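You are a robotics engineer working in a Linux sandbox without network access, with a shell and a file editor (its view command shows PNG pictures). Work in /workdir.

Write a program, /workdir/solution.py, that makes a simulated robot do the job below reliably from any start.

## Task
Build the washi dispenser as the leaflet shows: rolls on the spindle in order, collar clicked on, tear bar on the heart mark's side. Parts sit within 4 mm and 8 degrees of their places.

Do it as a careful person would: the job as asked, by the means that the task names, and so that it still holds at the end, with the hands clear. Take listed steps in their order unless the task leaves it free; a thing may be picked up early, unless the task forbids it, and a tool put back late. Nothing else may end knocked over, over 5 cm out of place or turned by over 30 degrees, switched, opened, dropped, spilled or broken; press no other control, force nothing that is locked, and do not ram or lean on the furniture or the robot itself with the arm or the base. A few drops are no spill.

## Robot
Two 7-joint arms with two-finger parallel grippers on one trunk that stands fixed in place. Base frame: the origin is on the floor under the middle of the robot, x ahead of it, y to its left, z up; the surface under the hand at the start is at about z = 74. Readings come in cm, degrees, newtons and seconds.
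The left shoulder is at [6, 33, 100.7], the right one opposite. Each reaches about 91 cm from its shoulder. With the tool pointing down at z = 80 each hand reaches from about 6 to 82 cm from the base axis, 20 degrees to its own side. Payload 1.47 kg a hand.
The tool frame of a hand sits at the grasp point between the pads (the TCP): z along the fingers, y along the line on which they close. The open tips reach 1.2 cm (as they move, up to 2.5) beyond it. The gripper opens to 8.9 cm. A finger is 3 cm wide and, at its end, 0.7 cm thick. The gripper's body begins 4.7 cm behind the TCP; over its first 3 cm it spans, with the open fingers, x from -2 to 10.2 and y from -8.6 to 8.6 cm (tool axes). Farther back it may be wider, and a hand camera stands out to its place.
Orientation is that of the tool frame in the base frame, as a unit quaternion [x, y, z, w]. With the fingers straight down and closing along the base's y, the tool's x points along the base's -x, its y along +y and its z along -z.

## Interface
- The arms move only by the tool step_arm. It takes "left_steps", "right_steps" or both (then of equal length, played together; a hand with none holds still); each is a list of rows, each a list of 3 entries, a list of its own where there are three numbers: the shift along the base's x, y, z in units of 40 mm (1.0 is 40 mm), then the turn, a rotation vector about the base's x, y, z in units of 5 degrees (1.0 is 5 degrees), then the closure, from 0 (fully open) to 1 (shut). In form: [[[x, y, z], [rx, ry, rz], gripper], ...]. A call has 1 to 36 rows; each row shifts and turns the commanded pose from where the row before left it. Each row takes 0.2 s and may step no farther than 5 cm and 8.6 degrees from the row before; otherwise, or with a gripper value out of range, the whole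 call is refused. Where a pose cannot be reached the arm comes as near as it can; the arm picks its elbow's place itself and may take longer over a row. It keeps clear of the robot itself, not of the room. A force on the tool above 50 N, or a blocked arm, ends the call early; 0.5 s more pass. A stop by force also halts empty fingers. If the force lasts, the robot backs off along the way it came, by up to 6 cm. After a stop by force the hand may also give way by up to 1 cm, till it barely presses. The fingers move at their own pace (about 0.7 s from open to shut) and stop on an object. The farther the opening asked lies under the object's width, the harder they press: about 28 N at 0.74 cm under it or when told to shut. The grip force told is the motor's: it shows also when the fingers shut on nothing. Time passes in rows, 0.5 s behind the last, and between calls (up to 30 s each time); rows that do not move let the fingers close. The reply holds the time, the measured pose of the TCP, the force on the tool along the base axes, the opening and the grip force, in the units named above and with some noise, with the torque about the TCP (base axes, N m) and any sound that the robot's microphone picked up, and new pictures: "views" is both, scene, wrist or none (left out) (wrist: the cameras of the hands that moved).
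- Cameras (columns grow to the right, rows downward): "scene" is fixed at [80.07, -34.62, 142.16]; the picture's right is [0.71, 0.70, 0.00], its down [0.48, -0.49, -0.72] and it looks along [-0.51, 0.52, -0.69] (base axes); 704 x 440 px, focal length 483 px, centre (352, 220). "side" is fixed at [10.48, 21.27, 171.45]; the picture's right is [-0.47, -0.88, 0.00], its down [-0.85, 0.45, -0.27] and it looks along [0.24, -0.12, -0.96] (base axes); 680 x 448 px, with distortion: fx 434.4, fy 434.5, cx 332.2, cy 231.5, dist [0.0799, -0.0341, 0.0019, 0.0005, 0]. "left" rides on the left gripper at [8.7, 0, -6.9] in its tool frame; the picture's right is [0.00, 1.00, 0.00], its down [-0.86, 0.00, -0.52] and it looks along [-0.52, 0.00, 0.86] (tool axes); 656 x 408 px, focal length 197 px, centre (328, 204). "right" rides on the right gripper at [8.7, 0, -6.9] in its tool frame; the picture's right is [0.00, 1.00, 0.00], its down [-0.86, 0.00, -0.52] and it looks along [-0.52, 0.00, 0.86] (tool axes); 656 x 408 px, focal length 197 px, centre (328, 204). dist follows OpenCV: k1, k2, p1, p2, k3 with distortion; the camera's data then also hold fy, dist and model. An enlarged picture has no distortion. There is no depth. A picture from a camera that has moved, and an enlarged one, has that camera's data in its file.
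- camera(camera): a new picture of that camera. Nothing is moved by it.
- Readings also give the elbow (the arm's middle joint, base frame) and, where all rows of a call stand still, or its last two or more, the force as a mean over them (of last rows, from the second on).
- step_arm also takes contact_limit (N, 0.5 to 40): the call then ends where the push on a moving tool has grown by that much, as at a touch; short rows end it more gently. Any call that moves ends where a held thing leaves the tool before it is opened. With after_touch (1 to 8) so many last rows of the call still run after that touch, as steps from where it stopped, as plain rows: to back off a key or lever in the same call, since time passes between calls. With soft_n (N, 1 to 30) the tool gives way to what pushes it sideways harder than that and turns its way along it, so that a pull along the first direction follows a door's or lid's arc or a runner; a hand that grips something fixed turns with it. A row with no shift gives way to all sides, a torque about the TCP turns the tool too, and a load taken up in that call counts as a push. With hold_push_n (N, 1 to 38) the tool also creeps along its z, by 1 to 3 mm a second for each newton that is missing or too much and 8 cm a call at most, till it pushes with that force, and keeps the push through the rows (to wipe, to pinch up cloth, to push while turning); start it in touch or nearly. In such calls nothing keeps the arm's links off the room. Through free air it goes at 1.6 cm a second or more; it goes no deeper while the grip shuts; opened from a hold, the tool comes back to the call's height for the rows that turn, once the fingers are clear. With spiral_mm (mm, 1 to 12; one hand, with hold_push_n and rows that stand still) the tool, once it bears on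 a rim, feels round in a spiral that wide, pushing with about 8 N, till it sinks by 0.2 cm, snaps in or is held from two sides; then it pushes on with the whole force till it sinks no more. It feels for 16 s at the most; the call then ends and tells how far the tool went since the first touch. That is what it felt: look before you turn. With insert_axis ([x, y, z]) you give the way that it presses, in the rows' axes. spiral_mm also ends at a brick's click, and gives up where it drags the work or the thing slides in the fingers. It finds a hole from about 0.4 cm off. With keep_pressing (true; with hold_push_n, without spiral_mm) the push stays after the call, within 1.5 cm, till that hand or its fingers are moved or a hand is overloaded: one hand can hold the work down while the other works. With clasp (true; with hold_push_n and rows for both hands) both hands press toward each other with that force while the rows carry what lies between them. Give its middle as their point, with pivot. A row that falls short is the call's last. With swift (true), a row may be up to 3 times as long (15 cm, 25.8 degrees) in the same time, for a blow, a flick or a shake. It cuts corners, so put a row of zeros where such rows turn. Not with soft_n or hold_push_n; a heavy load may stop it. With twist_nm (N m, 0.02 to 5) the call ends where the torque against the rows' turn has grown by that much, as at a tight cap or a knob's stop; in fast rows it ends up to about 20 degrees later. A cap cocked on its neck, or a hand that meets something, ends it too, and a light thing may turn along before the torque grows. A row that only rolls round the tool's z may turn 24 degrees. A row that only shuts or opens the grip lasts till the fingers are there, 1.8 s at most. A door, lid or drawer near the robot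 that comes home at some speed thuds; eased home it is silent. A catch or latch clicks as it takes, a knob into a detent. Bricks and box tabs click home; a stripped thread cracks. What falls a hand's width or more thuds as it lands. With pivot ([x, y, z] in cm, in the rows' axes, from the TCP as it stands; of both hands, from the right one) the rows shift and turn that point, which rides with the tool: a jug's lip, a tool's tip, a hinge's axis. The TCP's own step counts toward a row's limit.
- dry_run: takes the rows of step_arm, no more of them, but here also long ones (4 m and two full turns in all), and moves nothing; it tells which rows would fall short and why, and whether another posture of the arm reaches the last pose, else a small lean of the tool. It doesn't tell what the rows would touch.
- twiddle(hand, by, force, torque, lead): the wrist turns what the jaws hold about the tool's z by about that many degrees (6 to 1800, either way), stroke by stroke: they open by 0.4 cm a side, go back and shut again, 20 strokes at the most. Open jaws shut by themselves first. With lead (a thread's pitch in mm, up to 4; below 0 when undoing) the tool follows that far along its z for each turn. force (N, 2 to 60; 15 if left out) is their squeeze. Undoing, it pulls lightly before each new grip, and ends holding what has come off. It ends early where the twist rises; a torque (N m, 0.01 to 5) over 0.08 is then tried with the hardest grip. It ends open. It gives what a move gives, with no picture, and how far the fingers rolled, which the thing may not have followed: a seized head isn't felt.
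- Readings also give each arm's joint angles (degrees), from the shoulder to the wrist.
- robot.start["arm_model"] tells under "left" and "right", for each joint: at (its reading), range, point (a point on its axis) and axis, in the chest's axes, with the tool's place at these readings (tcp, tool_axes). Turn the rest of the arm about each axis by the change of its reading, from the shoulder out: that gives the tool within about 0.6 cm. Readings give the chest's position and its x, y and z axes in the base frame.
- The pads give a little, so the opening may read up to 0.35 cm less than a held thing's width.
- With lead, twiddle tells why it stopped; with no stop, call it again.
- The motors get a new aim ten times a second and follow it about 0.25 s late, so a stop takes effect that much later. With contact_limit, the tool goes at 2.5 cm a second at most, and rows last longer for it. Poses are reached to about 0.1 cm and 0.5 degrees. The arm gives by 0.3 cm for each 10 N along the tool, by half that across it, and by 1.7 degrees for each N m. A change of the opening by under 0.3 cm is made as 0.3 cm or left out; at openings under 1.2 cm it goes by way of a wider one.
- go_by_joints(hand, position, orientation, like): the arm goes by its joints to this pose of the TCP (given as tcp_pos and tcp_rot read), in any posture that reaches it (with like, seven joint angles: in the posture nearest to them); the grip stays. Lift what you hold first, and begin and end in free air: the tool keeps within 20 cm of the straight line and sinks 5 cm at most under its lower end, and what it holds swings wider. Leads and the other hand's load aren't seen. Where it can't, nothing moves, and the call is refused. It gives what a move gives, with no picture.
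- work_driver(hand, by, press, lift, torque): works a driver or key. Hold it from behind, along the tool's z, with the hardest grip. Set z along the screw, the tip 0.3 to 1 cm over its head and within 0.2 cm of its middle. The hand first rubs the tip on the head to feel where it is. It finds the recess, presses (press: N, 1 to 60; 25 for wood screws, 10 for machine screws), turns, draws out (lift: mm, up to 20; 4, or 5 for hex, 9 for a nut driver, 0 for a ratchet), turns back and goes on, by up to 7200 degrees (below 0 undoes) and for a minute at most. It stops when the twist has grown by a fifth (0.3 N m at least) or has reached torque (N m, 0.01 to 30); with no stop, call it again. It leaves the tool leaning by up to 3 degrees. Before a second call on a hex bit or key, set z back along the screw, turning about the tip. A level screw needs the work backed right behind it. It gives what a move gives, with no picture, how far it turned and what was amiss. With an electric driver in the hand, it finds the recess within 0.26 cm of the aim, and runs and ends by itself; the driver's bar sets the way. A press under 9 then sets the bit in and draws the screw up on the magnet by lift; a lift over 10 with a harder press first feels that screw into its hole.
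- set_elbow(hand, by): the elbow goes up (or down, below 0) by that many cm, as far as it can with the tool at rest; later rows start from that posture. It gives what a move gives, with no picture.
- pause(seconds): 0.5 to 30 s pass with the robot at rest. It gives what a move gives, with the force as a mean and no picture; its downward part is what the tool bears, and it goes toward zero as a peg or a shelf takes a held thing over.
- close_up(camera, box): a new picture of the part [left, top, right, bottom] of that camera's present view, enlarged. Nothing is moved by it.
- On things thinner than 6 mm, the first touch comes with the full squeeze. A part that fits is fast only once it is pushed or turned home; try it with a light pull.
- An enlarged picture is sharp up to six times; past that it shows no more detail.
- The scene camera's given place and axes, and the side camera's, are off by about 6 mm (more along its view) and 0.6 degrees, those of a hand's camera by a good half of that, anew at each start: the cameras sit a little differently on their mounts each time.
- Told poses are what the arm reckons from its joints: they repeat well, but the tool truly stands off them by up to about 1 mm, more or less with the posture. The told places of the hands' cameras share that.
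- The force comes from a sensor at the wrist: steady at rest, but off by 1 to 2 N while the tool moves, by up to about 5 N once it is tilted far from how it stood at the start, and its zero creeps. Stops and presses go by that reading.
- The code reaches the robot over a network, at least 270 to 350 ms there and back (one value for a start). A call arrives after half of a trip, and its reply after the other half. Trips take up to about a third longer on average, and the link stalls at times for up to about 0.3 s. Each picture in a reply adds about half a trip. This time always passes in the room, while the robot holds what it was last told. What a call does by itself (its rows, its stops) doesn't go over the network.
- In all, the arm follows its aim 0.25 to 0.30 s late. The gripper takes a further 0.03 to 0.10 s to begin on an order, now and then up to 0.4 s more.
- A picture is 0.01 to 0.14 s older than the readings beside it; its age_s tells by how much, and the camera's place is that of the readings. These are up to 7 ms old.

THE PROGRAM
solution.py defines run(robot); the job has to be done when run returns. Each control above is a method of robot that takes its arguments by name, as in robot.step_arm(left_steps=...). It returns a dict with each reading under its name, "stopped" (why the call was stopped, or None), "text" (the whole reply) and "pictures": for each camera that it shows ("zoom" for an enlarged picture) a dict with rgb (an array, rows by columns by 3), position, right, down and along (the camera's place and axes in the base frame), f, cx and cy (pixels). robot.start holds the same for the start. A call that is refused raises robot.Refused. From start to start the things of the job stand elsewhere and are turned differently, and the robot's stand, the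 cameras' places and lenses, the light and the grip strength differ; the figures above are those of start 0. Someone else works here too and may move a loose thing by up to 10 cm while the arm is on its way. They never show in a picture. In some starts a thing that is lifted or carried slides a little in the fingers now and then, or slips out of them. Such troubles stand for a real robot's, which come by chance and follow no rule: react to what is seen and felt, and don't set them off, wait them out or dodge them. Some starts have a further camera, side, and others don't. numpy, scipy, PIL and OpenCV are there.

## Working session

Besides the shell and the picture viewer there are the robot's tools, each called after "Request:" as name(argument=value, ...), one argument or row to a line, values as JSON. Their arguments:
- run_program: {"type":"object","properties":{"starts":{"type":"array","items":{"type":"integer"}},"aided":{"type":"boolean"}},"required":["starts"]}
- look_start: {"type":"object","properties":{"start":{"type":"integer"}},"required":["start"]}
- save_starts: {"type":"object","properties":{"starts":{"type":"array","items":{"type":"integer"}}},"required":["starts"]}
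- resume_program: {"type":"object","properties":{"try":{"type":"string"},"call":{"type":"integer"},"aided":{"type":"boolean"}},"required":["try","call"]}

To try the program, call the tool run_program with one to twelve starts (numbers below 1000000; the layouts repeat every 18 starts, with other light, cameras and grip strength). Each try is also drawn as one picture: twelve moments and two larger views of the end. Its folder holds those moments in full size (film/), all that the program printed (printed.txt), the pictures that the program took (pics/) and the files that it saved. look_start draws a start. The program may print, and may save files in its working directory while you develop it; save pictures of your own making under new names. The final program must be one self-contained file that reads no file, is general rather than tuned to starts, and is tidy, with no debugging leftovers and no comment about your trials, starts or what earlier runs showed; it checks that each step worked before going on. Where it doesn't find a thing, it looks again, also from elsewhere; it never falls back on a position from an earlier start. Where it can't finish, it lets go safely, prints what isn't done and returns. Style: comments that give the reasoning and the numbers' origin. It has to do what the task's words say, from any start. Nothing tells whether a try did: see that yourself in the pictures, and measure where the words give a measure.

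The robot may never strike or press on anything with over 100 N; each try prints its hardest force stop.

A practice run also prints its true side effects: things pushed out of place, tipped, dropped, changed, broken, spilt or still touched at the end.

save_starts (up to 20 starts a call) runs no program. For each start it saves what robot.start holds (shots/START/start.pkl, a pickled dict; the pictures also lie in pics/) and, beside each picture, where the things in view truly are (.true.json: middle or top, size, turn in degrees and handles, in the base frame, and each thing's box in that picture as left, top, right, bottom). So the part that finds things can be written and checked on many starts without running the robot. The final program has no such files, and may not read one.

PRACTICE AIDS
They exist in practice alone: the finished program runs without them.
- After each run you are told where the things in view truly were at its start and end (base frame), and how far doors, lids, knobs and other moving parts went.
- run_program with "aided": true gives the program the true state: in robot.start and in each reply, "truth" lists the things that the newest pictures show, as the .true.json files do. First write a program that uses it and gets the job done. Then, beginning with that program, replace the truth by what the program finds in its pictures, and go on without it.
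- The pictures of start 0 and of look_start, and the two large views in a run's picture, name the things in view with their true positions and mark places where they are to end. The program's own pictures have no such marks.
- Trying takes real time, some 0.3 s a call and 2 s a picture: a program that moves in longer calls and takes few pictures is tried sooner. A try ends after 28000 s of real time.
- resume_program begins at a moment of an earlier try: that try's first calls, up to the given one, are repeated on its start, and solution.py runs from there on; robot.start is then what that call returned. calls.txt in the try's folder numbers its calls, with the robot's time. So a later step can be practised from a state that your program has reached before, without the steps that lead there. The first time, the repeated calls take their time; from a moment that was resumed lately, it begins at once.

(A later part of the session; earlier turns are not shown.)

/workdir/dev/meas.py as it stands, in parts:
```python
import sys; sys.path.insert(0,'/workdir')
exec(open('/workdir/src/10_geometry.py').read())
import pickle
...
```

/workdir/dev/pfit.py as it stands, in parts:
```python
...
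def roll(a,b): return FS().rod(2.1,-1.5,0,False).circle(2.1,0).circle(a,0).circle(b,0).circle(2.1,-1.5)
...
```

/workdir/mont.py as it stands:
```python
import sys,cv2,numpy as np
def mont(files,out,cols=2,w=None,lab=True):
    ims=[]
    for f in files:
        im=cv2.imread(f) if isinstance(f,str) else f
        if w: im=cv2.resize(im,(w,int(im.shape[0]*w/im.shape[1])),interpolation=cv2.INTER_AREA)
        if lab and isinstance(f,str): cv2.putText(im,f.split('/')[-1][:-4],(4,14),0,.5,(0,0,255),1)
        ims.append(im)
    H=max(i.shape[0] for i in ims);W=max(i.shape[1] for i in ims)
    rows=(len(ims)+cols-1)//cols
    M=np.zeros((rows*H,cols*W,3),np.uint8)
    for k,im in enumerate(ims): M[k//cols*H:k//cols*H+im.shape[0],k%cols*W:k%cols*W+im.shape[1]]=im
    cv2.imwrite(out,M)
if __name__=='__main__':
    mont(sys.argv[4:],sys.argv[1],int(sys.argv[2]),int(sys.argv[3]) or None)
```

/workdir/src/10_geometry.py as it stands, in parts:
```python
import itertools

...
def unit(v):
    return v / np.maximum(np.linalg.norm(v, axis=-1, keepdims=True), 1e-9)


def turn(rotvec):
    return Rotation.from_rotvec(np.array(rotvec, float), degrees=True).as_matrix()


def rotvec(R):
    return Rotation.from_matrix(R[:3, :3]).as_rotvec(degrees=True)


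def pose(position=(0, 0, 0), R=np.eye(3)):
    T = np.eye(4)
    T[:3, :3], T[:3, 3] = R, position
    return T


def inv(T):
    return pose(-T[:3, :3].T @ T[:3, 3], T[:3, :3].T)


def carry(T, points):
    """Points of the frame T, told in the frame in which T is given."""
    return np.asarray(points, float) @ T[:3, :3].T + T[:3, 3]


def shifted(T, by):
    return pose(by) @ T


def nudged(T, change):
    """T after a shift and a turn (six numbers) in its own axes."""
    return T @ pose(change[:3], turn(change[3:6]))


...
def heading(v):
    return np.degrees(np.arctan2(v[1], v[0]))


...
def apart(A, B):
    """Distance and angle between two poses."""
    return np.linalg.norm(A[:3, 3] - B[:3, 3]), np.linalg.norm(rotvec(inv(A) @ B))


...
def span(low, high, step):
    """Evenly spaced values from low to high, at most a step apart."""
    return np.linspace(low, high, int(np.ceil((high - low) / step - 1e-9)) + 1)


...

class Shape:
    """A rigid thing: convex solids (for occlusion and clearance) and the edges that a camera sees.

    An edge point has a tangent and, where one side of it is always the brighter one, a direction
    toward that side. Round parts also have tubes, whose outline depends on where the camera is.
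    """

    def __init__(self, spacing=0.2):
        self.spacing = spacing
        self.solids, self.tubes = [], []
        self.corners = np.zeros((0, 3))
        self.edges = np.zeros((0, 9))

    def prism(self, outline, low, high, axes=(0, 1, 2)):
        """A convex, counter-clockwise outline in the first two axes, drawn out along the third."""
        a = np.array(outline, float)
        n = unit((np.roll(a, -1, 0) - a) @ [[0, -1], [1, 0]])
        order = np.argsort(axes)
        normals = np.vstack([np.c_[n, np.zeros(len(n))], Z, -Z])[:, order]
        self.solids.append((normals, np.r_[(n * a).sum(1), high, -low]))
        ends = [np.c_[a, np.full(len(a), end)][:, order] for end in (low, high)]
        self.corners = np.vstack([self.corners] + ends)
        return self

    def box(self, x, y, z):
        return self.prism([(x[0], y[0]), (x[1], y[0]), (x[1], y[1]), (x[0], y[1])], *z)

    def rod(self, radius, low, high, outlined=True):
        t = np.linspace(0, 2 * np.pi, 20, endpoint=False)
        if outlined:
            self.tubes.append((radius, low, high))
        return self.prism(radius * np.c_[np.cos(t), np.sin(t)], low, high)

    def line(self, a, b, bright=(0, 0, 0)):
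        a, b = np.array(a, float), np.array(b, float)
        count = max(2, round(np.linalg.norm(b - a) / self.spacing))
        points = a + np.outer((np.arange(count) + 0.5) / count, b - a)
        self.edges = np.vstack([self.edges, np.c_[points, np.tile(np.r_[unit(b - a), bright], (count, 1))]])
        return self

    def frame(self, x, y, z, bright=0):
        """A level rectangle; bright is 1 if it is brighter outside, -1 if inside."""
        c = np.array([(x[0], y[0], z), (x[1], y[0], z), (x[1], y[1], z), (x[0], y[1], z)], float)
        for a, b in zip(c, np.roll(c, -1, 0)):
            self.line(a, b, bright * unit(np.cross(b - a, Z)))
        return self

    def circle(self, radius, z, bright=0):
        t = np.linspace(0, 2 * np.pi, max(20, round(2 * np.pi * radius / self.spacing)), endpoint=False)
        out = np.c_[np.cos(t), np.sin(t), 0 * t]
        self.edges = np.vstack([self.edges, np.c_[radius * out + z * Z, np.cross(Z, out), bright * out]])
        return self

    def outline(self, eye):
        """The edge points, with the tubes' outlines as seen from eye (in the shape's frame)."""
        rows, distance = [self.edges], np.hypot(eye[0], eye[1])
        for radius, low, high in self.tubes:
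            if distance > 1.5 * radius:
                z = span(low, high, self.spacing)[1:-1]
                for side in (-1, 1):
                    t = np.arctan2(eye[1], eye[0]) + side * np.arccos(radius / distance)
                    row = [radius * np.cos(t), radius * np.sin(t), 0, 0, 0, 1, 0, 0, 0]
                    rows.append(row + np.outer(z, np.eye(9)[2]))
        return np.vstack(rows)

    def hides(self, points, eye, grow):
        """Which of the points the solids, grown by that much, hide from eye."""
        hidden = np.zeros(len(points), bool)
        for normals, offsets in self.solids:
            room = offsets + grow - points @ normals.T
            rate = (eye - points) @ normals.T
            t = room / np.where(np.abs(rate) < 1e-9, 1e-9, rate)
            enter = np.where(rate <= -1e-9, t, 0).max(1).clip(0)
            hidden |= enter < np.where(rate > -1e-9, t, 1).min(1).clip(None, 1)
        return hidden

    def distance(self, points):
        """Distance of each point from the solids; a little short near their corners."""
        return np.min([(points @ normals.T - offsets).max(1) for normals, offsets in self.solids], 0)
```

View /workdir/v/a.png

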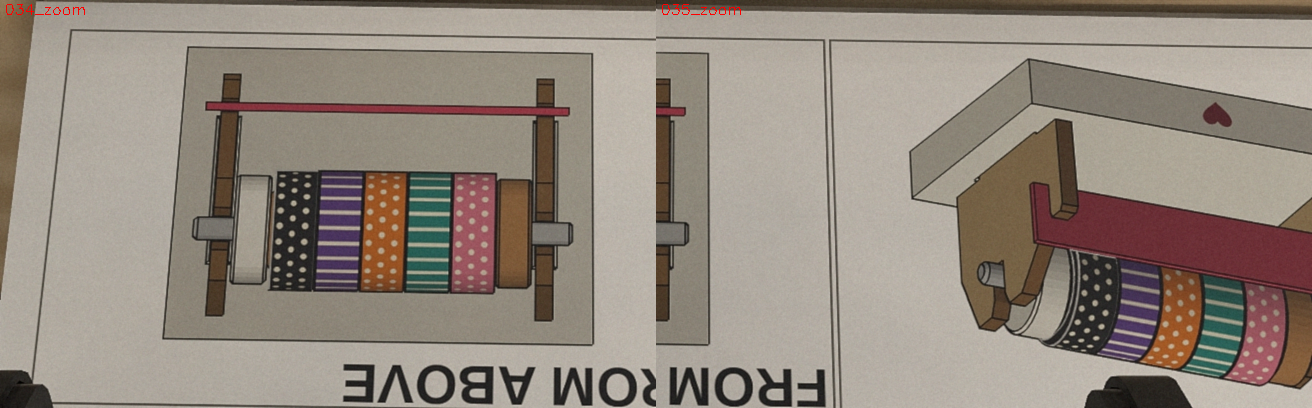

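```bash
cd /workdir; python3 - <<'E'
s=open('src/10_geometry.py').read()
a=s.index('class Shape:')
s=s[:a]+'''class Shape:
    """A rigid thing: convex solids (for occlusion and clearance) and the edges that a camera sees.

    An edge point has a tangent and, where one side of it is always the brighter one, a direction
    toward that side. Round parts also have tubes, whose outline depends on where the camera is.
    """

    def __init__(self, spacing=0.15):
        self.spacing = spacing
        self.planes, self.firsts = np.zeros((0, 4)), []     # outward normal and offset; each solid's first
        self.wire = np.zeros((0, 3))                        # points along the solids' own edges
        self.edges, self.tubes = np.zeros((0, 9)), []

    def prism(self, outline, low, high, axes=(0, 1, 2)):
        """The hull of an outline in the first two of the axes, drawn out along the third."""
        a = cv2.convexHull(np.float32(outline))[:, 0].astype(float)
        b = np.roll(a, -1, 0)
        n = unit((b - a) @ [[0, -1], [1, 0]])
        order = np.argsort(axes)
        normals = np.vstack([np.c_[n, np.zeros(len(n))], Z, -Z])[:, order]
        self.firsts.append(len(self.planes))
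        self.planes = np.vstack([self.planes, np.c_[normals, np.r_[(n * a).sum(1), high, -low]]])
        step = 3 * self.spacing
        rim = np.vstack([np.linspace(p, q, int(np.linalg.norm(q - p) / step) + 1, False) for p, q in zip(a, b)])
        wire = [np.c_[rim, np.full(len(rim), z)] for z in (low, high)]
        wire += [np.c_[a, np.full(len(a), z)] for z in span(low, high, step)[1:-1]]
        self.wire = np.vstack([self.wire, np.vstack(wire)[:, order]])
        self.middle = (self.wire.min(0) + self.wire.max(0)) / 2
        self.radius = np.linalg.norm(self.wire - self.middle, axis=1).max()
        return self

    def box(self, x, y, z):
        return self.prism(list(itertools.product(x, y)), *z)

    def rod(self, radius, low, high, outlined=True):
        t = np.linspace(0, 2 * np.pi, 20, endpoint=False)
        if outlined:
            self.tubes.append((radius, low, high))
        return self.prism(radius * np.c_[np.cos(t), np.sin(t)], low, high)

    def line(self, a, b, bright=(0, 0, 0)):
        a, b = np.array(a, float), np.array(b, float)
        count = max(2, round(np.linalg.norm(b - a) / self.spacing))
        points = a + np.outer((np.arange(count) + 0.5) / count, b - a)
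        self.edges = np.vstack([self.edges, np.c_[points, np.tile(np.r_[unit(b - a), bright], (count, 1))]])
        return self

    def frame(self, x, y, z, bright=0):
        """A level rectangle; bright is 1 if it is brighter outside, -1 if inside."""
        c = np.array([(x[0], y[0], z), (x[1], y[0], z), (x[1], y[1], z), (x[0], y[1], z)], float)
        for a, b in zip(c, np.roll(c, -1, 0)):
            self.line(a, b, bright * unit(np.cross(b - a, Z)))
        return self

    def circle(self, radius, z, bright=0):
        t = np.linspace(0, 2 * np.pi, max(24, round(2 * np.pi * radius / self.spacing)), endpoint=False)
        out = np.c_[np.cos(t), np.sin(t), 0 * t]
        self.edges = np.vstack([self.edges, np.c_[radius * out + z * Z, np.cross(Z, out), bright * out]])
        return self

    def outline(self, eye):
        """The edge points that show from eye (in the shape's frame), with the tubes' outlines."""
        rows, distance = [self.edges], np.hypot(eye[0], eye[1])
        for radius, low, high in self.tubes:
            if distance > 1.5 * radius:
                z = span(low, high, self.spacing)[1:-1]
                for side in (-1, 1):
                    t = np.arctan2(eye[1], eye[0]) + side * np.arccos(radius / distance)
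                    row = [radius * np.cos(t), radius * np.sin(t), 0, 0, 0, 1, 0, 0, 0]
                    rows.append(row + np.outer(z, np.eye(9)[2]))
        rows = np.vstack(rows)
        return rows[~self.hides(rows[:, :3], eye, -0.012)]

    def hides(self, points, eye, grow):
        """Which of the points the solids, grown by that much, hide from eye."""
        room = self.planes[:, 3] + grow - points @ self.planes[:, :3].T
        rate = (eye - points) @ self.planes[:, :3].T
        rate[np.abs(rate) < 1e-9] = 1e-9
        enter = np.maximum.reduceat(np.where(rate < 0, room / rate, 0), self.firsts, 1)
        leave = np.minimum.reduceat(np.where(rate > 0, room / rate, 1), self.firsts, 1)
        return (np.maximum(enter, 0) < np.minimum(leave, 1)).any(1)

    def distance(self, points):
        """Distance of each point from the solids; a little short near their corners."""
        beyond = points @ self.planes[:, :3].T - self.planes[:, 3]
        return np.maximum.reduceat(beyond, self.firsts, 1).min(1)


def gap(these, those, enough=3.0):
    """The least distance between two lists of (shape, pose), counted no farther than enough."""
    for (a, A), (b, B) in itertools.product(these, those):
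        a_in_b = inv(B) @ A
        if b.distance(carry(a_in_b, [a.middle]))[0] > a.radius + enough:
            continue
        for one, other, T in ((a, b, a_in_b), (b, a, inv(a_in_b))):
            points = carry(T, one.wire)
            points = points[((points - other.middle) ** 2).sum(1) < (other.radius + enough) ** 2]
            if len(points):
                enough = min(enough, other.distance(points).min())
        if enough < 0:
            break
    return enough
'''
open('src/10_geometry.py','w').write(s)
E
cat > src/20_parts.py <<'E'


# ------------------------------------------------------------------ the kit
# All measures of the kit were taken from calibrated close-ups of its parts.

TABLE_Z = 74.0          # given with the robot
BOARD_Z = TABLE_Z + 1   # the kit's board is 1 cm thick

# Spindle: z runs from the flange to the long pin, the origin is in the middle.
PIN_END, FLANGE_FOOT, FLANGE_TOP, BARREL_END = 6.5, -5.15, -3.95, 3.95
PIN_R, BARREL_R, FLANGE_R = 0.4, 1.52, 1.9
SPINDLE = (Shape().rod(PIN_R, -PIN_END + 0.05, FLANGE_FOOT).rod(FLANGE_R, FLANGE_FOOT + 0.06, FLANGE_TOP - 0.06)
           .rod(BARREL_R, FLANGE_TOP, BARREL_END - 0.2).rod(BARREL_R - 0.2, FLANGE_TOP, BARREL_END, False)
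           .rod(PIN_R, BARREL_END, PIN_END - 0.05)
           .circle(FLANGE_R, FLANGE_FOOT + 0.06).circle(FLANGE_R, FLANGE_TOP - 0.06)
           .circle(BARREL_R, BARREL_END - 0.2).circle(BARREL_R - 0.2, BARREL_END)
           .circle(PIN_R - 0.03, PIN_END - 0.02).circle(PIN_R - 0.03, 0.02 - PIN_END))

# Roll and collar: z is the axis. A roll's white core shows as a bright ring on both faces.
ROLL_R, ROLL_H, COLLAR_R, COLLAR_H = 2.1, 1.5, 1.9, 1.2
ROLL = Shape().rod(ROLL_R, -ROLL_H / 2, ROLL_H / 2)
COLLAR = Shape().rod(COLLAR_R, -0.5, 0.5).rod(COLLAR_R - 0.1, -COLLAR_H / 2, COLLAR_H / 2, False)
for face in (-1, 1):
    ROLL.circle(1.55, face * 0.75, 1).circle(1.70, face * 0.75, -1).circle(ROLL_R, face * 0.75)
    COLLAR.circle(0.43, face * 0.6, 1).circle(1.8, face * 0.6, -1).circle(COLLAR_R, face * 0.5)

# Cheek: a 0.6 cm plate in the x-z plane, the origin at the root of its tab, the bar's slit toward -x.
TAB, CHEEK_T, CHEEK_TOP = 1.45, 0.6, 5.3
NOTCH_X, NOTCH_Z, SLIT_X, SLIT_Z, SLIT_TOP = 1.35, 3.6, -3.05, 2.22, 3.5
CHEEK_OUTLINE = [(-2.5, 0), (-4.25, 0), (-4.25, 3.27), (-4.0, 3.5), (-3.36, 3.5), (-3.21, 3.3), (-3.21, 2.22),
                 (-2.88, 2.22), (-2.88, 3.3), (-2.68, 3.56), (-0.45, 5.3), (0.62, 5.3), (0.92, 4.8), (0.92, 3.6),
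                 (1.78, 3.6), (1.78, 4.8), (2.08, 5.3), (3.16, 5.3), (4.35, 3.2), (4.35, 0), (2.5, 0),
                 (2.5, -1.3), (2.37, -1.45), (-2.37, -1.45), (-2.5, -1.3)]
CHEEK = Shape()
for piece in (CHEEK_OUTLINE[1:6] + [(-3.21, 0)], CHEEK_OUTLINE[8:13] + [(0.92, 0), (-2.88, 0)],
              CHEEK_OUTLINE[15:20] + [(1.78, 0)], CHEEK_OUTLINE[20:] + [(-2.5, 2.22), (2.5, 2.22)],
              [(-4.25, 0), (-4.25, 2.22), (0, 3.6), (1.78, 3.6), (4.35, 0)]):
    CHEEK.prism(piece, -CHEEK_T / 2, CHEEK_T / 2, (0, 2, 1))
for (x0, z0), (x1, z1) in zip(CHEEK_OUTLINE, np.roll(CHEEK_OUTLINE, -1, 0)):
    for y in (-CHEEK_T / 2, CHEEK_T / 2):
        CHEEK.line((x0, y, z0), (x1, y, z1))
    CHEEK.line((x0, -0.24, z0), (x0, 0.24, z0))

# Tear bar: long in x, thin in y, the origin in the middle.
BAR_L, BAR_T, BAR_H = 12.8, 0.3, 2.2
BAR = Shape().box((-6.4, 6.4), (-0.15, 0.15), (-1.1, 1.1))
for face in (-1, 1):
    BAR.frame((-6.4, 6.4), (-0.15, 0.15), face * 1.1)
    for y in (-0.15, 0.15):
        BAR.line((face * 6.4, y, -1.1), (face * 6.4, y, 1.1))

# Base: the origin in the middle of its top, the heart on its -x side, a slot for a cheek at each end.
BASE_H, SLOT_Y = 2.0, 5.55
BASE = Shape(0.25).box((-5.2, 5.2), (-7.2, 7.2), (-BASE_H, -0.04)).frame((-5.2, 5.2), (-7.2, 7.2), 0, -1)
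for y in (-SLOT_Y, SLOT_Y):
    BASE.frame((-2.52, 2.52), (y - 0.32, y + 0.32), -0.04, 1)

# The stand, whose hole holds the spindle upright; the origin in the middle of its top.
STAND = Shape().box((-2.5, 2.5), (-2.5, 2.5), (-1.8, -0.06)).frame((-2.49, 2.49), (-2.49, 2.49), -0.01)
STAND.circle(0.43, -0.06, 1)

# The board with the stand, the cheeks' rack and the bar's rests; the origin in the middle of its top.
STAND_ON_BOARD = pose((10, -5.5, 1.8))
RACK_SLOTS = [pose((x, 19.5, 1.75), turn(-90 * Z)) for x in (-3, -9)]
BAR_REST = pose((6.5, 19, 1.5), turn(90 * Z))
BOARD = (Shape(0.5).box((-15, 15), (-28, 28), (-1, 0)).frame((-15, 15), (-28, 28), 0)
         .box((-11, -1), (15, 24), (0, 1.7)).frame((-11, -1), (15, 24), 1.7)
         .frame((7.5, 12.5), (-8, -3), 1.8)
         .box((4.5, 8.5), (14.2, 15.8), (0, 1.3)).box((4.5, 8.5), (22.2, 23.8), (0, 1.3)))

# The leaflet, a sheet 42 cm wide that leans back by 30 degrees; the origin in the middle of its foot.
LEAFLET = Shape(0.6).prism([(0, 0), (15.3, 26.5), (19.3, 0)], -21, 21, (0, 2, 1))
LEAFLET.line((0, -21, 0.3), (0, 21, 0.3))
for y in (-21, 21):
    LEAFLET.line((0, y, 0), (11.5, y, 20))

# The table, and the room to leave to other people's things beside the board's far corners.
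TABLE = Shape(20).box((0, 120), (-80, 80), (TABLE_Z - 5, TABLE_Z))
NEIGHBOURS = Shape(0.6).box((7, 35), (30.5, 55), (-1, 9)).box((9, 30), (-52, -30), (-1, 3.5))

# The leaflet's steps 2 to 6, from the flange up, with each roll's colour relative to its white core.
ROLL_COLOURS = {"pink": (1.0, 0.58, 0.75), "teal": (0.22, 0.66, 0.64), "orange": (1.0, 0.58, 0.24),
                "purple": (0.52, 0.32, 0.80), "black": (0.22, 0.22, 0.24)}
E
cat > src/30_vision.py <<'E'


# ------------------------------------------------------------------ seeing
# Things are found by their edges: a shape's edge points are projected into a picture, and its
# pose is changed till they lie on the picture's edges. That holds under any light and colour cast.

class View:
    """A hand camera's picture, with the camera's pose and what stood in front of it at the time."""

    def __init__(self, picture, mount, screens=()):
        axes = np.c_[picture["right"], picture["down"], picture["along"]]
        self.told = pose(picture["position"], Rotation.from_matrix(axes).as_matrix())
        self.pose = self.told @ mount
        self.f = picture["f"]
        self.centre = np.array([picture["cx"], picture["cy"]]) - 0.5
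        self.screens = list(screens)
        self.rgb = cv2.GaussianBlur(np.float32(picture["rgb"]), (0, 0), 0.8)
        self.size = np.array(self.rgb.shape[1::-1])
        self.slopes = [cv2.Sobel(self.rgb, cv2.CV_32F, k, 1 - k, scale=1 / 8) for k in (1, 0)]
        # Most of a picture is plain, so the median slope is its grain.
        self.faint = 1.0 + 2 * np.median(np.linalg.norm(self.slopes[0], axis=2))

    @property
    def eye(self):
        return self.pose[:3, 3]

    def project(self, points):
        q = carry(inv(self.pose), points)
        return self.f * q[..., :2] / np.maximum(q[..., 2:], 0.1) + self.centre

    def shows(self, points, others=()):
        """Which of the points are in the picture and not hidden."""
        pixels = self.project(points)
        seen = ((pixels > 3) & (pixels < self.size - 4)).all(1)
        for shape, T in itertools.chain(self.screens, others):
            back = inv(T)
            seen[seen] = ~shape.hides(carry(back, points[seen]), carry(back, self.eye), 0.04)
        return seen

    def colours(self, points):
        return sample(self.rgb, self.project(points)[None])[0]

    def trace(self, shape, T, others=None):
        """A shape's edge points (in its own frame), their pixels, normals and brighter sides."""
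        edges = shape.outline(carry(inv(T), self.eye))
        if others is not None:
            edges = edges[self.shows(carry(T, edges[:, :3]), others)]
        pixels, ahead, beside = (self.project(carry(T, edges[:, :3] + 0.01 * step))
                                 for step in (0, edges[:, 3:6], edges[:, 6:]))
        normals = unit(ahead - pixels) @ [[0, 1], [-1, 0]]
        bright = np.sign(((beside - pixels) * normals).sum(1)) * edges[:, 6:].any(1)
        return edges[:, :3], pixels, normals, bright

    def pull(self, points, normals):
        """How many pixels each point moves along its normal for a cm of each direction."""
        q = carry(inv(self.pose), points)
        inward = -(q[:, :2] * normals).sum(1) / q[:, 2]
        return (self.f / q[:, 2:] * np.c_[normals, inward]) @ self.pose[:3, :3].T

    def peaks(self, pixels, normals, bright, reach):
        """Strength (0 to 1) and exact offset of the edges found along each normal, a column a pixel."""
        steps = np.arange(-reach - 1, reach + 2)
        tangents = normals @ [[0, -1], [1, 0]]
        rays = pixels[:, None] + steps[:, None] * normals[:, None]
        gx, gy = (sum(sample(g, rays + k * tangents[:, None]) for k in (-1.5, 0, 1.5)) / 3 for g in self.slopes)
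        across, along = (gx * d[:, :1, None] + gy * d[:, 1:, None] for d in (normals, tangents))
        size = np.linalg.norm(across, axis=2) * (bright[:, None] * across.sum(2) >= 0)
        before, here, after = size[:, :-2], size[:, 1:-1], size[:, 2:]
        clear = np.maximum(here - 1.5 * np.linalg.norm(along, axis=2)[:, 1:-1] - 0.5 * self.faint, 0)
        strength = clear / (clear + self.faint) * (here > before) * (here >= after)
        return strength, steps[1:-1] + 0.5 * (before - after) / np.minimum(before - 2 * here + after, -1e-6)

    def edge_maps(self, slack):
        """For 16 directions of slope, and then for 8 of either sign: is there such an edge nearby?"""
        maps = np.zeros((24,) + self.rgb.shape[:2], np.float32)
        for k in range(8):
            c, s = np.float32([np.cos(k * np.pi / 8), np.sin(k * np.pi / 8)])
            across, along = c * self.slopes[0] + s * self.slopes[1], c * self.slopes[1] - s * self.slopes[0]
            clear = np.maximum(np.linalg.norm(across, axis=2) - 2 * np.linalg.norm(along, axis=2) - self.faint, 0)
            maps[16 + k] = clear / (clear + 3 * self.faint)
            maps[k] = maps[16 + k] * (across.sum(2) > 0)
            maps[8 + k] = maps[16 + k] - maps[k]
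        disc = cv2.getStructuringElement(cv2.MORPH_ELLIPSE, (2 * round(slack) + 1,) * 2)
        maps = np.array([cv2.GaussianBlur(cv2.dilate(m, disc), (0, 0), max(slack / 2, 0.5)) for m in maps])
        maps -= 0.7 * maps[16:].mean(0)     # a pattern has edges of all directions and speaks for nothing
        maps[:, [0, -1]] = maps[:, :, [0, -1]] = 0
        return maps


def sample(image, pixels):
    return cv2.remap(image, np.float32(pixels), None, cv2.INTER_LINEAR, borderMode=cv2.BORDER_REPLICATE)


def propose(view, shape, stances, area, count, step=0.3):
    """The likeliest poses of a shape that stands in one of its stances somewhere in an area.

    A stance is a pose at x = y = 0; the area is (x from, x to, y from, y to).
    """
    maps = view.edge_maps(0.8 * step * view.f / (view.eye[2] - BOARD_Z))
    width, height = view.size
    lens = np.array([[view.f, 0, view.centre[0]], [0, view.f, view.centre[1]], [0, 0, 1]]) @ inv(view.pose)[:3]
    found = []
    # Within a cell of some 10 cm a thing shows the same sides, so its edges are worked out once a cell.
    xs, ys = span(area[0], area[1], 36 * step), span(area[2], area[3], 36 * step)
    for x, y in itertools.product(zip(xs, xs[1:]), zip(ys, ys[1:])):
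        places = np.array(list(itertools.product(np.arange(*x, step), np.arange(*y, step), [0])))
        places = places[view.shows(places + (BOARD_Z + 1) * Z)]
        if not len(places):
            continue
        moves = np.float32(places @ lens[:, :3].T)
        scores = []
        for stance in stances:
            points, _, normals, bright = view.trace(shape, shifted(stance, places.mean(0)))
            some = np.linspace(0, len(points) - 1, 70).astype(int)
            slope = np.round(np.arctan2(normals[:, 1], normals[:, 0]) * 8 / np.pi).astype(int)
            layer = np.where(bright == 0, 16 + slope % 8, (slope + 8 * (bright < 0)) % 16)[some]
            at = np.float32(carry(stance, points[some]) @ lens[:, :3].T + lens[:, 3])
            u, v, w = (moves[:, k, None] + at[:, k] for k in range(3))
            w = np.maximum(w, 0.1)
            u, v = (u / w + 0.5).clip(0, width - 1).astype(np.int32), (v / w + 0.5).clip(0, height - 1).astype(np.int32)
            scores.append(maps.ravel()[(layer * height + v) * width + u].mean(1))
        scores = np.array(scores)
        for _ in range(5):
            stance, place = np.unravel_index(scores.argmax(), scores.shape)
            found.append((scores[stance, place], shifted(stances[stance], places[place])))
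            scores[:, np.linalg.norm(places - places[place], axis=1) < 6 * step] = -1
    best = []
    for _, T in sorted(found, key=lambda item: -item[0]):
        if len(best) < count and all(np.linalg.norm(T[:2, 3] - B[:2, 3]) > 5 * step for B in best):
            best.append(T)
    return best


class Fit:
    """A shape's pose, as guessed and then as the pictures tell it.

    doubt holds the guess's standard deviations: three shifts and three turns in the given axes
    (the base frame's if left out) about the given point (the shape's origin if left out).
    """

    def __init__(self, shape, guess, doubt, axes=np.eye(3), about=None):
        self.shape, self.guess, self.doubt = shape, guess, np.array(doubt, float)
        self.frame = pose(guess[:3, 3] if about is None else about, axes)
        self.change = np.zeros(6)
        self.matches = []       # for each view: the view, edge points, and the pixels, normals and weights found
        self.score = 0.0        # how much of the shape's edges the pictures bear out, 0 to 1

    @property
    def pose(self):
        return nudged(self.frame, self.change) @ inv(self.frame) @ self.guess

    def leverage(self, view, points, normals):
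        """Pixels along the normals for a unit of each of the six changes."""
        at = carry(self.pose, points)
        return wrench(nudged(self.frame, self.change), at, view.pull(at, normals))

    def search(self, views, others, wide):
        """Try many changes, ever closer round the best ones, for the one that lies on most edges."""
        levers, strengths = [], []
        for view in views:
            points, pixels, normals, bright = view.trace(self.shape, self.pose, others)
            if len(points):
                levers.append(self.leverage(view, points, normals))
                strengths.append(view.peaks(pixels, normals, bright, 90)[0])
        if not levers:
            return
        some = slice(None, None, 1 + sum(map(len, levers)) // 250)
        lever, strength = np.vstack(levers)[some], np.float32(np.vstack(strengths)[some])
        strength[:, [0, -1]] = 0
        doubt = self.doubt * wide
        spread = np.sqrt(((lever * doubt) ** 2).sum(1).mean())
        random = np.random.default_rng(0)
        best = np.zeros((1, 6))
        for blur in np.geomspace(np.clip(spread / 4, 1.2, 12), 1.2, 5):
            soft = np.zeros_like(strength)
            for k in range(-int(2 * blur), int(2 * blur) + 1):
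                soft = np.maximum(soft, np.roll(strength, k, 1) * np.exp(-0.5 * (k / blur) ** 2))
            soft[:, [0, -1]] = 0
            scatter = np.linalg.inv(lever.T @ lever / len(lever) / spread ** 2 * (len(best) > 1) + np.diag(doubt ** -2))
            tries = best[random.integers(len(best), size=4000)]
            tries = np.vstack([best, tries + random.normal(size=tries.shape) @ np.linalg.cholesky(scatter).T])
            columns = (tries @ lever.T + 90.5).clip(0, 180).astype(int)
            scores = soft[np.arange(len(soft)), columns].mean(1) - 0.004 * (((self.change + tries) / self.doubt) ** 2).sum(1)
            best, spread = tries[np.argsort(-scores)[:25]], 1.5 * blur
        self.change = self.change + best[0]

    def match(self, views, others, slack):
        """Pair each edge point with the picture's edge that is strongest and nearest."""
        self.matches, scores = [], []
        for view in views:
            points, pixels, normals, bright = view.trace(self.shape, self.pose, others)
            if len(points):
                strength, offset = view.peaks(pixels, normals, bright, int(3 * slack))
                worth = strength * np.exp(-0.5 * (offset / slack) ** 2)
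                pick = np.arange(len(points)), worth.argmax(1)
                self.matches.append((view, points, pixels + offset[pick].clip(-20, 20)[:, None] * normals,
                                     normals, worth[pick]))
                scores.append(worth[pick])
        self.count = sum(map(len, scores))
        self.score = np.concatenate(scores).sum() / max(self.count, 40) if scores else 0.0

    def settle(self, views, others=()):
        for wide in (1, 0.3):
            self.search(views, others, wide)
        for slack in (2.5, 1.8, 1.3, 1.3):
            self.match(views, others, slack)
            adjust([self])
        self.match(views, others, 1.3)
        return self


def wrench(frame, points, pulls):
    """Carry the pulls at points over to shifts (cm) and turns (degrees) of a frame in its own axes."""
    pulls = pulls @ frame[:3, :3]
    return np.c_[pulls, np.radians(np.cross(carry(inv(frame), points), pulls))]


def adjust(fits, loose=(), view_doubt=1.0, mount_doubt=1e-6):
    """Least squares over the fits' matches; returns the change of the loose views' common mount.

    The loose views' poses may give, each by view_doubt and all together by mount_doubt. So things that
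    show in one picture are measured against each other, free of the camera's own error.
    """
    doubt = np.concatenate([fit.doubt for fit in fits] + [np.ones(6) * view_doubt] * len(loose)
                           + [np.ones(6) * mount_doubt])
    x = np.concatenate([fit.change for fit in fits] + [np.zeros(6 * len(loose) + 6)])
    first = [view.pose for view in loose]
    for step in range(10 if loose else 3):
        normal, gradient = np.diag(doubt ** -2), x / doubt ** 2
        for k, fit in enumerate(fits):
            for view, points, pixels, normals, weights in fit.matches:
                at = carry(fit.pose, points)
                miss = ((view.project(at) - pixels) * normals).sum(1)
                J = np.zeros((len(at), len(x)))
                J[:, 6 * k:6 * k + 6] = fit.leverage(view, points, normals)
                if view in loose:
                    j = 6 * (len(fits) + loose.index(view))
                    J[:, j:j + 6] = J[:, -6:] = -wrench(view.pose, at, view.pull(at, normals))
                # Far misses count for little, once loose views have had a few rounds to move into place.
                weights = weights / (1 + (miss / (30 if loose and step < 3 else 0.8)) ** 2)
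                normal += J.T @ (weights[:, None] * J)
                gradient += J.T @ (weights * miss)
        x -= np.linalg.solve(normal, gradient)
        changes = x.reshape(-1, 6)
        for fit, change in zip(fits, changes):
            fit.change = change.copy()
        for view, T, change in zip(loose, first, changes[len(fits):]):
            view.pose = nudged(nudged(T, changes[-1]), change)
    return nudged(np.eye(4), x[-6:])


def best_fit(fits, views, others=()):
    return max((fit.settle(views, others) for fit in fits), key=lambda fit: fit.score)
E
cat > dev/env.py <<'E'
import sys,glob,pickle,json,time; sys.path.insert(0,'/workdir')
for _f in sorted(glob.glob('/workdir/src/*.py')): exec(compile(open(_f).read(),_f,'exec'))
from mont import mont
np.set_printoptions(precision=2,suppress=True,linewidth=160)
def overlay(view,items,others=(),text=''):
    im=np.uint8(view.rgb[:,:,::-1]).copy()
    for sh,T in items:
        for u in view.trace(sh,T,[o for o in others if o[0] is not sh])[1]: cv2.circle(im,tuple(int(a) for a in np.round(u*8)),7,(0,255,0),-1,shift=3)
    cv2.putText(im,text,(4,400),0,.55,(0,0,255),2)
    return im
E
cat > dev/t1.py <<'E'
exec(open('/workdir/dev/env.py').read())
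D=pickle.load(open('/workdir/dev/geo.pkl','rb'))
M={}
for h in('left','right'):
    V=[View(z,np.eye(4)) for z in D['base'] if z['hand']==h]
    t=time.time()
    F=[Fit(BASE,pose([34.2,-8,77]),[.6,.6,.6,.7,.7,1.5]).settle([v]) for v in V]
    print([round(f.score,2) for f in F],time.time()-t)
    J=Fit(BASE,pose([34.2,-8,77]),[1,1,.1,.1,.1,3]); J.matches=sum((f.matches for f in F),[])
    M[h]=adjust([J],V,[.04]*3+[.05]*3,[.5]*3+[.5]*3); print(h,M[h][:3,3],rotvec(M[h]),J.pose[:3,3],rotvec(J.pose))
    for v in V: d=inv(v.told@M[h])@v.pose; print('  ',d[:3,3],rotvec(d))
out=[]
for n,sh,T,db in(('roll',ROLL,pose([44.9,-21.2,75.5]),[.5,.5,.5,8,8,.01]),('collar',COLLAR,pose([48.5,-6.3,75.6]),[.5,.5,.5,8,8,.01]),('block',STAND,pose([49.2,-13.5,76.8]),[.3,.3,.1,.3,.3,1]),
   ('spindle',SPINDLE,pose([36.5,-28.2,76.7],turn([0,0,26])@turn([0,-93,0])),[.5,.5,.5,4,4,4]),('rack',CHEEK,pose([39.2,-8,75])@RACK_SLOTS[0],[.3,.3,.1,3,3,2]),('bar',BAR,pose([39.2,-8,75])@BAR_REST,[.3,.3,.1,3,3,2])):
    for z in D[n]:
        v=View(z,M[z['hand']]); t=time.time(); f=Fit(sh,T,db).settle([v],[(BOARD,pose([39.2,-8,74.95]))])
        print(n,f.pose[:3,3],f.pose[:3,2].round(3),round(f.score,2),f.count,round(time.time()-t,2),round(v.faint,1))
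E
python3 dev/t1.py
```

```text
[np.float64(0.94), np.float64(0.93), np.float64(0.92), np.float64(0.93), np.float64(0.94)] 0.37902235984802246
left [ 0.31  0.17 -0.46] [0.02 0.26 0.21] [34.17 -7.93 76.99] [-0.01 -0.05  0.16]
   [-0.    0.01 -0.  ] [-0.03 -0.   -0.  ]
   [ 0.01  0.01 -0.02] [ 0.01  0.01 -0.01]
   [-0.01  0.    0.  ] [ 0.01 -0.    0.01]
   [-0.02 -0.01  0.01] [ 0.01 -0.01  0.  ]
   [ 0.02 -0.    0.01] [0.01 0.02 0.  ]
[np.float64(0.92), np.float64(0.91), np.float64(0.9), np.float64(0.91), np.float64(0.93)] 0.38504862785339355
right [ 0.02  0.36 -0.72] [ 0.4  -0.37 -0.23] [34.1  -8.08 76.94] [ 0.04 -0.02 -0.05]
   [ 0.01 -0.01 -0.01] [-0.   -0.01  0.02]
   [-0.    0.   -0.02] [ 0.02 -0.   -0.  ]
   [ 0.   -0.01  0.  ] [0.01 0.01 0.01]
   [-0.03  0.    0.03] [-0.01 -0.02 -0.01]
   [ 0.02  0.01 -0.01] [-0.01  0.02 -0.01]
roll [ 44.5  -21.64  75.77] [-0. -0.  1.] 0.86 285 0.09 3.0
roll [ 44.5  -21.67  75.76] [-0.  0.  1.] 0.84 281 0.08 3.0
roll [ 44.52 -21.64  75.77] [ 0. -0.  1.] 0.85 287 0.1 3.0
collar [48.73 -6.7  75.38] [-0.01  0.01  1.  ] 0.32 191 0.08 2.9
collar [48.81 -6.86 75.57] [0. 0. 1.] 0.79 231 0.08 2.9
collar [48.84 -6.87 75.62] [ 0. -0.  1.] 0.77 227 0.08 2.9
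block [ 49.1  -13.63  76.83] [0. 0. 1.] 0.76 156 0.06 3.0
block [ 49.11 -13.66  76.78] [0. 0. 1.] 0.77 156 0.06 3.0
block [ 49.12 -13.64  76.84] [ 0. -0.  1.] 0.82 156 0.06 3.0
spindle [ 36.15 -28.64  76.44] [-0.92 -0.38 -0.03] 0.58 343 0.08 3.0
spindle [ 36.16 -28.61  76.52] [-0.92 -0.38 -0.05] 0.57 304 0.08 3.3
rack [36.19 11.52 76.76] [-0. -0.  1.] 0.68 305 0.07 2.0
rack [36.2  11.56 76.74] [-0. -0.  1.] 0.58 307 0.07 2.2
rack [36.16 11.52 76.75] [ 0.   -0.01  1.  ] 0.6 288 0.07 2.4
rack [36.18 11.54 76.72] [-0. -0.  1.] 0.69 301 0.07 2.7
bar [45.67 11.09 76.48] [-0. -0.  1.] 0.82 265 0.06 1.9
bar [45.7 11.  76.5] [0. 0. 1.] 0.0 0 0.0 2.1
bar [45.76 10.94 76.39] [-0.01  0.02  1.  ] 0.61 248 0.09 2.2
bar [45.77 10.94 76.36] [-0.01 -0.    1.  ] 0.83 232 0.1 2.3
```

```bash
cd /workdir; python3 - <<'E'
s=open('src/30_vision.py').read()
old=s[s.index("    def settle(self"):s.index("def wrench")]
new='''    def settle(self, views, others=()):
        """Search twice, once with shifts alone at first, which is surer where the turn is about right."""
        start, results = self.change, []
        for first in (np.array([1, 1, 1, 0.1, 0.1, 0.1]), 1):
            self.change = start
            for wide in (first, 0.4):
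                self.search(views, others, wide)
            for slack in (2.5, 1.8, 1.3):
                self.match(views, others, slack)
                adjust([self])
            self.match(views, others, 1.3)
            results.append((self.score, self.change))
        self.change = max(results, key=lambda result: result[0])[1]
        self.match(views, others, 1.3)
        return self


'''
s=s.replace(old,new)
open('src/30_vision.py','w').write(s)
E
cat > src/40_arm.py <<'E'


# ------------------------------------------------------------------ the arms

class Trouble(Exception):
    """A step went wrong in a way that another try, after a new look, may mend."""


DOWN = np.diag([-1.0, 1.0, -1.0])      # fingers straight down, the camera on the robot's side
OPEN = 8.9                             # the gripper's full opening
CAMERA_AT = np.array([8.7, 0, -6.9])   # in the tool frame


def tip(width):
    """How far the fingertips reach beyond the TCP: they ride on 5.5 cm links (measured by touch)."""
    return np.sqrt(5.5 ** 2 - (width / 2 - 0.85) ** 2) - 2.98


@functools.lru_cache(None)
def fingers(width):
    """Pads with rounded corners, their backs and the linkage, as pictures of the hand show them."""
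    shape, end, y = Shape(0.12), tip(width), width / 2
    pad = [(s * x, end - z) for s in (-1, 1) for x, z in ((1.2, 0), (1.5, 0.3), (1.5, 4))]
    linkage = [(y + 0.1, end - 4), (y + 1.4, end - 3.7), (5.3 + 0.42 * width, -3.8 - 0.33 * width),
               (4.9, -9), (min(y + 0.1, 3.3), -4.8)]
    for side in (-1, 1):
        shape.prism(pad, *sorted((side * y, side * (y + 0.7))), (0, 2, 1))
        shape.box((-0.9, 0.9), (side * y, side * (y + 1.35)), (end - 4.3, end - 0.8))
        shape.prism([(side * a, b) for a, b in linkage], -1.4, 1.4, (1, 2, 0))
    return shape


PALM = (Shape(0.3).prism([(-2.2, -4.7), (2.2, -4.7), (3.8, -15), (-3.8, -15)], -5, 5, (0, 2, 1))
        .box((-5.5, -3), (-2, 2), (-12, -7.7)).box((-4.5, 4.5), (-5.3, 5.3), (-22, -15)))
CAMERA = (Shape(0.3).prism([(7.3, -7.5), (9.4, -6.1), (10.9, -8.5), (8.6, -9.9)], -1.5, 1.5, (0, 2, 1))
          .prism([(3.4, -11.4), (8, -8.3), (8.6, -9.4), (3.4, -12.8)], -0.6, 0.6, (0, 2, 1)))
LINK_R = 6.5    # no link of the arm is thicker


def hand_at(T, width):
    return [(fingers(round(float(np.clip(width, 0, OPEN)), 1)), T), (PALM, T), (CAMERA, T)]


class Kinematics:
    """The arm's joints after robot.start["arm_model"]; angles in radians in here."""

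    def __init__(self, model, chest):
        self.zero = np.radians(model["at"])
        self.low, self.high = np.radians(model["range"]).T
        self.points = carry(chest, model["point"])
        self.axes = unit(np.array(model["axis"]) @ chest[:3, :3].T)
        self.tool = chest @ pose(model["tcp"], Rotation.from_matrix(np.transpose(model["tool_axes"])).as_matrix())

    def forward(self, q):
        """The tool's pose, and each joint's point and axis."""
        R, t, points, axes = np.eye(3), np.zeros(3), [], []
        for point, axis, own in zip(self.points, self.axes,
                                    Rotation.from_rotvec(self.axes * (q - self.zero)[:, None]).as_matrix()):
            points.append(R @ point + t)
            axes.append(R @ axis)
            R = R @ own
            t = points[-1] - R @ point
        return pose(t, R) @ self.tool, np.array(points), np.array(axes)

    def links(self, q):
        """Points along the upper arm, the forearm and the wrist."""
        points = self.forward(q)[1][[1, 3, 5, 6]]
        return np.vstack([np.linspace(a, b, n) for a, b, n in zip(points, points[1:], (5, 8, 3))])

    def solve(self, T, q, tidy):
        """Joints near q for the pose T, and how nimble the arm is there; tidy keeps the elbow upright."""
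        for _ in range(40):
            now, points, axes = self.forward(q)
            # A radian counts as 20 cm, about the hand's length.
            error = np.r_[T[:3, 3] - now[:3, 3], 20 * np.radians(rotvec(T[:3, :3] @ now[:3, :3].T))]
            J = np.vstack([np.cross(axes, now[:3, 3] - points).T, 20 * axes.T])
            back = J.T @ np.linalg.inv(J @ J.T + 0.3 * np.eye(6))
            spare = np.linalg.svd(J)[2][-1]
            step = back @ error - tidy * spare * (spare @ (q * [0, 0, 0.9, 0, 0.1, 0, 0]))
            q = q + step * min(1, 0.5 / max(np.abs(step).max(), 1e-9))
            if np.abs(step).max() < 0.003:
                break
        if tidy:
            q = (q + np.pi) % (2 * np.pi) - np.pi
        margin = np.minimum(q - self.low, self.high - q).min()
        if np.linalg.norm(error) > 0.15 or margin < np.radians(9 if tidy else 4):
            return None, 0
        return q, np.linalg.svd(J)[1][-1]

    def posture(self, T, also=()):
        """Joints for T from which straight moves to the other poses are easy, and that posture's cost."""
        wrist = T[:3, 3] - 20 * T[:3, 2] - self.points[0]
        if np.linalg.norm(wrist) > 74:      # beyond the stretched arm
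            return None, np.inf
        for twist in (0, 80, -80):
            seed = np.radians([heading(wrist) * self.axes[0, 2], 0, 0, 110, twist, 60, 0])
            q, nimble = self.solve(T, seed, 1)
            for other in also:
                if q is not None:
                    there, nimble_there = self.solve(other, q, 0)
                    nimble = min(nimble, nimble_there if there is not None and np.abs(there - q).max() < 0.8 else 0)
            if q is not None and nimble > 3 and abs(q[2]) < 1 and abs(q[4]) < 2.3:
                return q, 8 / nimble + 0.3 * abs(q[4]) + 0.2 * max(0, abs(q[6]) - 2)
        return None, np.inf


class Arm:
    """One arm: its readings, what it holds, and the moves that the job is made of."""

    def __init__(self, robot, side):
        self.robot, self.side = robot, side
        start = robot.start
        self.kin = Kinematics(start["arm_model"][side], pose(start["chest position"], np.transpose(start["chest axes"])))
        self.mount = np.eye(4)                  # the camera's true pose in its told one
        self.load = self.hold = None            # the held part, and its pose in the tool frame
        self.closure = 0.0
        self.read(start)
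        self.aim = self.tool
        picture = start["pictures"][side]
        self.lens = picture["f"], np.array([picture["cx"], picture["cy"]]), np.array(picture["rgb"].shape[1::-1])
        self.camera = inv(self.tool) @ View(picture, self.mount).told

    def read(self, reply):
        self.reply = reply
        self.tool = pose(reply[self.side + "_tcp_pos"], Rotation.from_quat(reply[self.side + "_tcp_rot"]).as_matrix())
        self.joints = np.radians(reply[self.side + "_joint angles"])
        self.width = reply[self.side + "_gripper_width"]
        if self.load:
            self.load.pose = self.tool @ self.hold
            if self.width < self.load_width - min(0.45, self.load_width / 2):
                part, self.load = self.load, None
                part.lose()
                self.aim = self.tool
                raise Trouble(f"the {part.name} has left the fingers")

    def shapes(self, T=None):
        """The hand with its load, as it stands or as it would at T."""
        T = self.tool if T is None else T
        return hand_at(T, self.width) + ([(self.load.shape, T @ self.hold)] if self.load else [])

    def rows(self, rows, **options):
        self.read(self.robot.step_arm(**{self.side + "_steps": rows}, **options))
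        if self.reply["stopped"]:
            self.aim = self.tool
        return not self.reply["stopped"]

    def still(self, count):
        return [[[0, 0, 0], [0, 0, 0], self.closure]] * count

    def line(self, T, pace=1.5, **options):
        """Go straight to T at pace cm a row; tells whether the move ran to its end."""
        shift, twist = T[:3, 3] - self.aim[:3, 3], rotvec(T[:3, :3] @ self.aim[:3, :3].T)
        count = int(max(np.linalg.norm(shift) / pace, np.linalg.norm(twist) / 4)) + 1
        rows = [[(shift / count / 4).tolist(), (twist / count / 5).tolist(), self.closure]] * count
        self.aim = T
        return all(self.rows(rows[k:k + 36], **options) for k in range(0, count, 36))

    def move(self, T, pace=1.5, **options):
        """A straight move that has to arrive."""
        arrived = self.line(T, pace, **options)
        distance, off = apart(self.tool, T)
        if not arrived or distance > 0.5 or off > 3:
            self.aim = self.tool
            raise Trouble(f"the {self.side} hand was stopped {distance:.1f} cm short")

    def swing_to(self, q, splits=2):
        """Go by the joints; a move that the robot refuses is tried in halves."""
        T = self.kin.forward(q)[0]
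        try:
            reply = self.robot.go_by_joints(hand=self.side, position=T[:3, 3].tolist(), like=np.degrees(q).tolist(),
                                            orientation=Rotation.from_matrix(T[:3, :3]).as_quat().tolist())
        except self.robot.Refused as refusal:
            if not splits:
                raise Trouble(f"the {self.side} arm can't go there: {refusal}")
            self.swing_to((self.joints + q) / 2, splits - 1)
            return self.swing_to(q, splits - 1)
        self.read(reply)
        self.aim = self.tool
        if apart(self.tool, T)[0] > 1:
            raise Trouble(f"the {self.side} arm was stopped on its way")

    def open_to(self, width):
        self.closure = float(np.clip(1 - width / OPEN, 0, 1))
        self.rows(self.still(2))

    def frame_round(self, points):
        """The box of the camera's picture that holds the points; it is sharp up to six times enlarged."""
        f, centre, size = self.lens
        q = carry(inv(self.tool @ self.camera @ self.mount), points)
        pixels = (f * q[:, :2] / np.maximum(q[:, 2:], 1) + centre).clip(0, size)
        share = np.clip((np.ptp(pixels, axis=0) / size).max(), 1 / 6, 1)
        corner = ((pixels.min(0) + pixels.max(0) - share * size) / 2).clip(0, size * (1 - share))
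        return [int(round(v)) for v in np.r_[corner, corner + share * size]]
E
sed -i 's/^import itertools$/import functools\nimport itertools/' src/10_geometry.py
cat > dev/t2.py <<'E'
exec(open('/workdir/dev/env.py').read())
s=pickle.load(open('/workdir/shots/13/start.pkl','rb'))
class R: start=s
a=Arm(R,'right'); print(a.kin.forward(a.joints)[0]-a.tool)
for x,y,z,yaw,tilt in [(49,-13,93,180,0),(64,6,93,180,0),(64,6,93,90,0),(66,2,78,90,0),(66,2,78,30,20),(77,-17,78,180,0),(77,-17,78,180,-25),(24,-8,78,180,0),(24,4,78,90,0),(49,-13,84,30,60),(49,-13,84,90,60),(49,-13,84,60,45),(64,-8,84,30,60),(64,-8,84,90,60),(56,-20,108,90,-15),(34,-8,83,90,30),(34,-8,83,-90,-30),(34,-8,83,90,-30)]:
    t=time.time();T=pose([x,y,z],turn(yaw*Z)@turn(-tilt*Y)@DOWN); q,c=a.kin.posture(T,[shifted(T,6*Z)])
    print(x,y,z,yaw,tilt,None if q is None else (np.degrees(q).round(),round(c,2),round(a.kin.solve(T,q,0)[1],1)),round(time.time()-t,3))
E
python3 dev/t2.py
```

```text
[[ 0.   -0.    0.    0.04]
 [-0.    0.   -0.    0.03]
 [-0.   -0.    0.    0.01]
 [ 0.    0.    0.    0.  ]]
49 -13 93 180 0 (array([ 25.,   3.,  -0., 120.,  -0.,  57.,  25.]), np.float64(0.86), np.float64(9.5)) 0.002
64 6 93 180 0 None 0.021
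64 6 93 90 0 None 0.022
66 2 78 90 0 (array([ 30.,  59.,  -0.,  58.,   0.,  63., 120.]), np.float64(1.94), np.float64(4.5)) 0.002
66 2 78 30 20 None 0.01
77 -17 78 180 0 None 0.017
77 -17 78 180 -25 (array([ 15.,  50.,  -2.,  84., -11.,  22.,  23.]), np.float64(1.12), np.float64(7.5)) 0.002
24 -8 78 180 0 (array([ 54.,  -7.,   0., 162.,   0.,  25.,  54.]), np.float64(1.33), np.float64(6.0)) 0.002
24 4 78 90 0 (array([ 64.,   9.,  -0., 141.,   0.,  29., 154.]), np.float64(1.32), np.float64(6.7)) 0.002
49 -13 84 30 60 None 0.004
49 -13 84 90 60 (array([  1.,  18.,   2., 130.,  75.,  63.,  36.]), np.float64(1.2), np.float64(9.9)) 0.002
49 -13 84 60 45 (array([ 19.,   5.,   0., 142.,  98.,  28.,  50.]), np.float64(2.01), np.float64(5.3)) 0.002
64 -8 84 30 60 None 0.006
64 -8 84 90 60 (array([ 3., 40.,  4., 95., 70., 63., 51.]), np.float64(1.3), np.float64(8.5)) 0.002
56 -20 108 90 -15 (array([ 22.,  12.,  -0.,  84., -14.,  90., 112.]), np.float64(1.37), np.float64(7.4)) 0.002
34 -8 83 90 30 (array([ 37.,  -9.,  -1., 156.,  62.,  27.,  71.]), np.float64(1.81), np.float64(5.4)) 0.002
34 -8 83 -90 -30 (array([  37.,   -9.,   -1.,  157.,   62.,   27., -109.]), np.float64(1.82), np.float64(5.4)) 0.002
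34 -8 83 90 -30 (array([ 52.,  12.,  -0., 126., -19.,  67., 154.]), np.float64(1.02), np.float64(10.2)) 0.002
```

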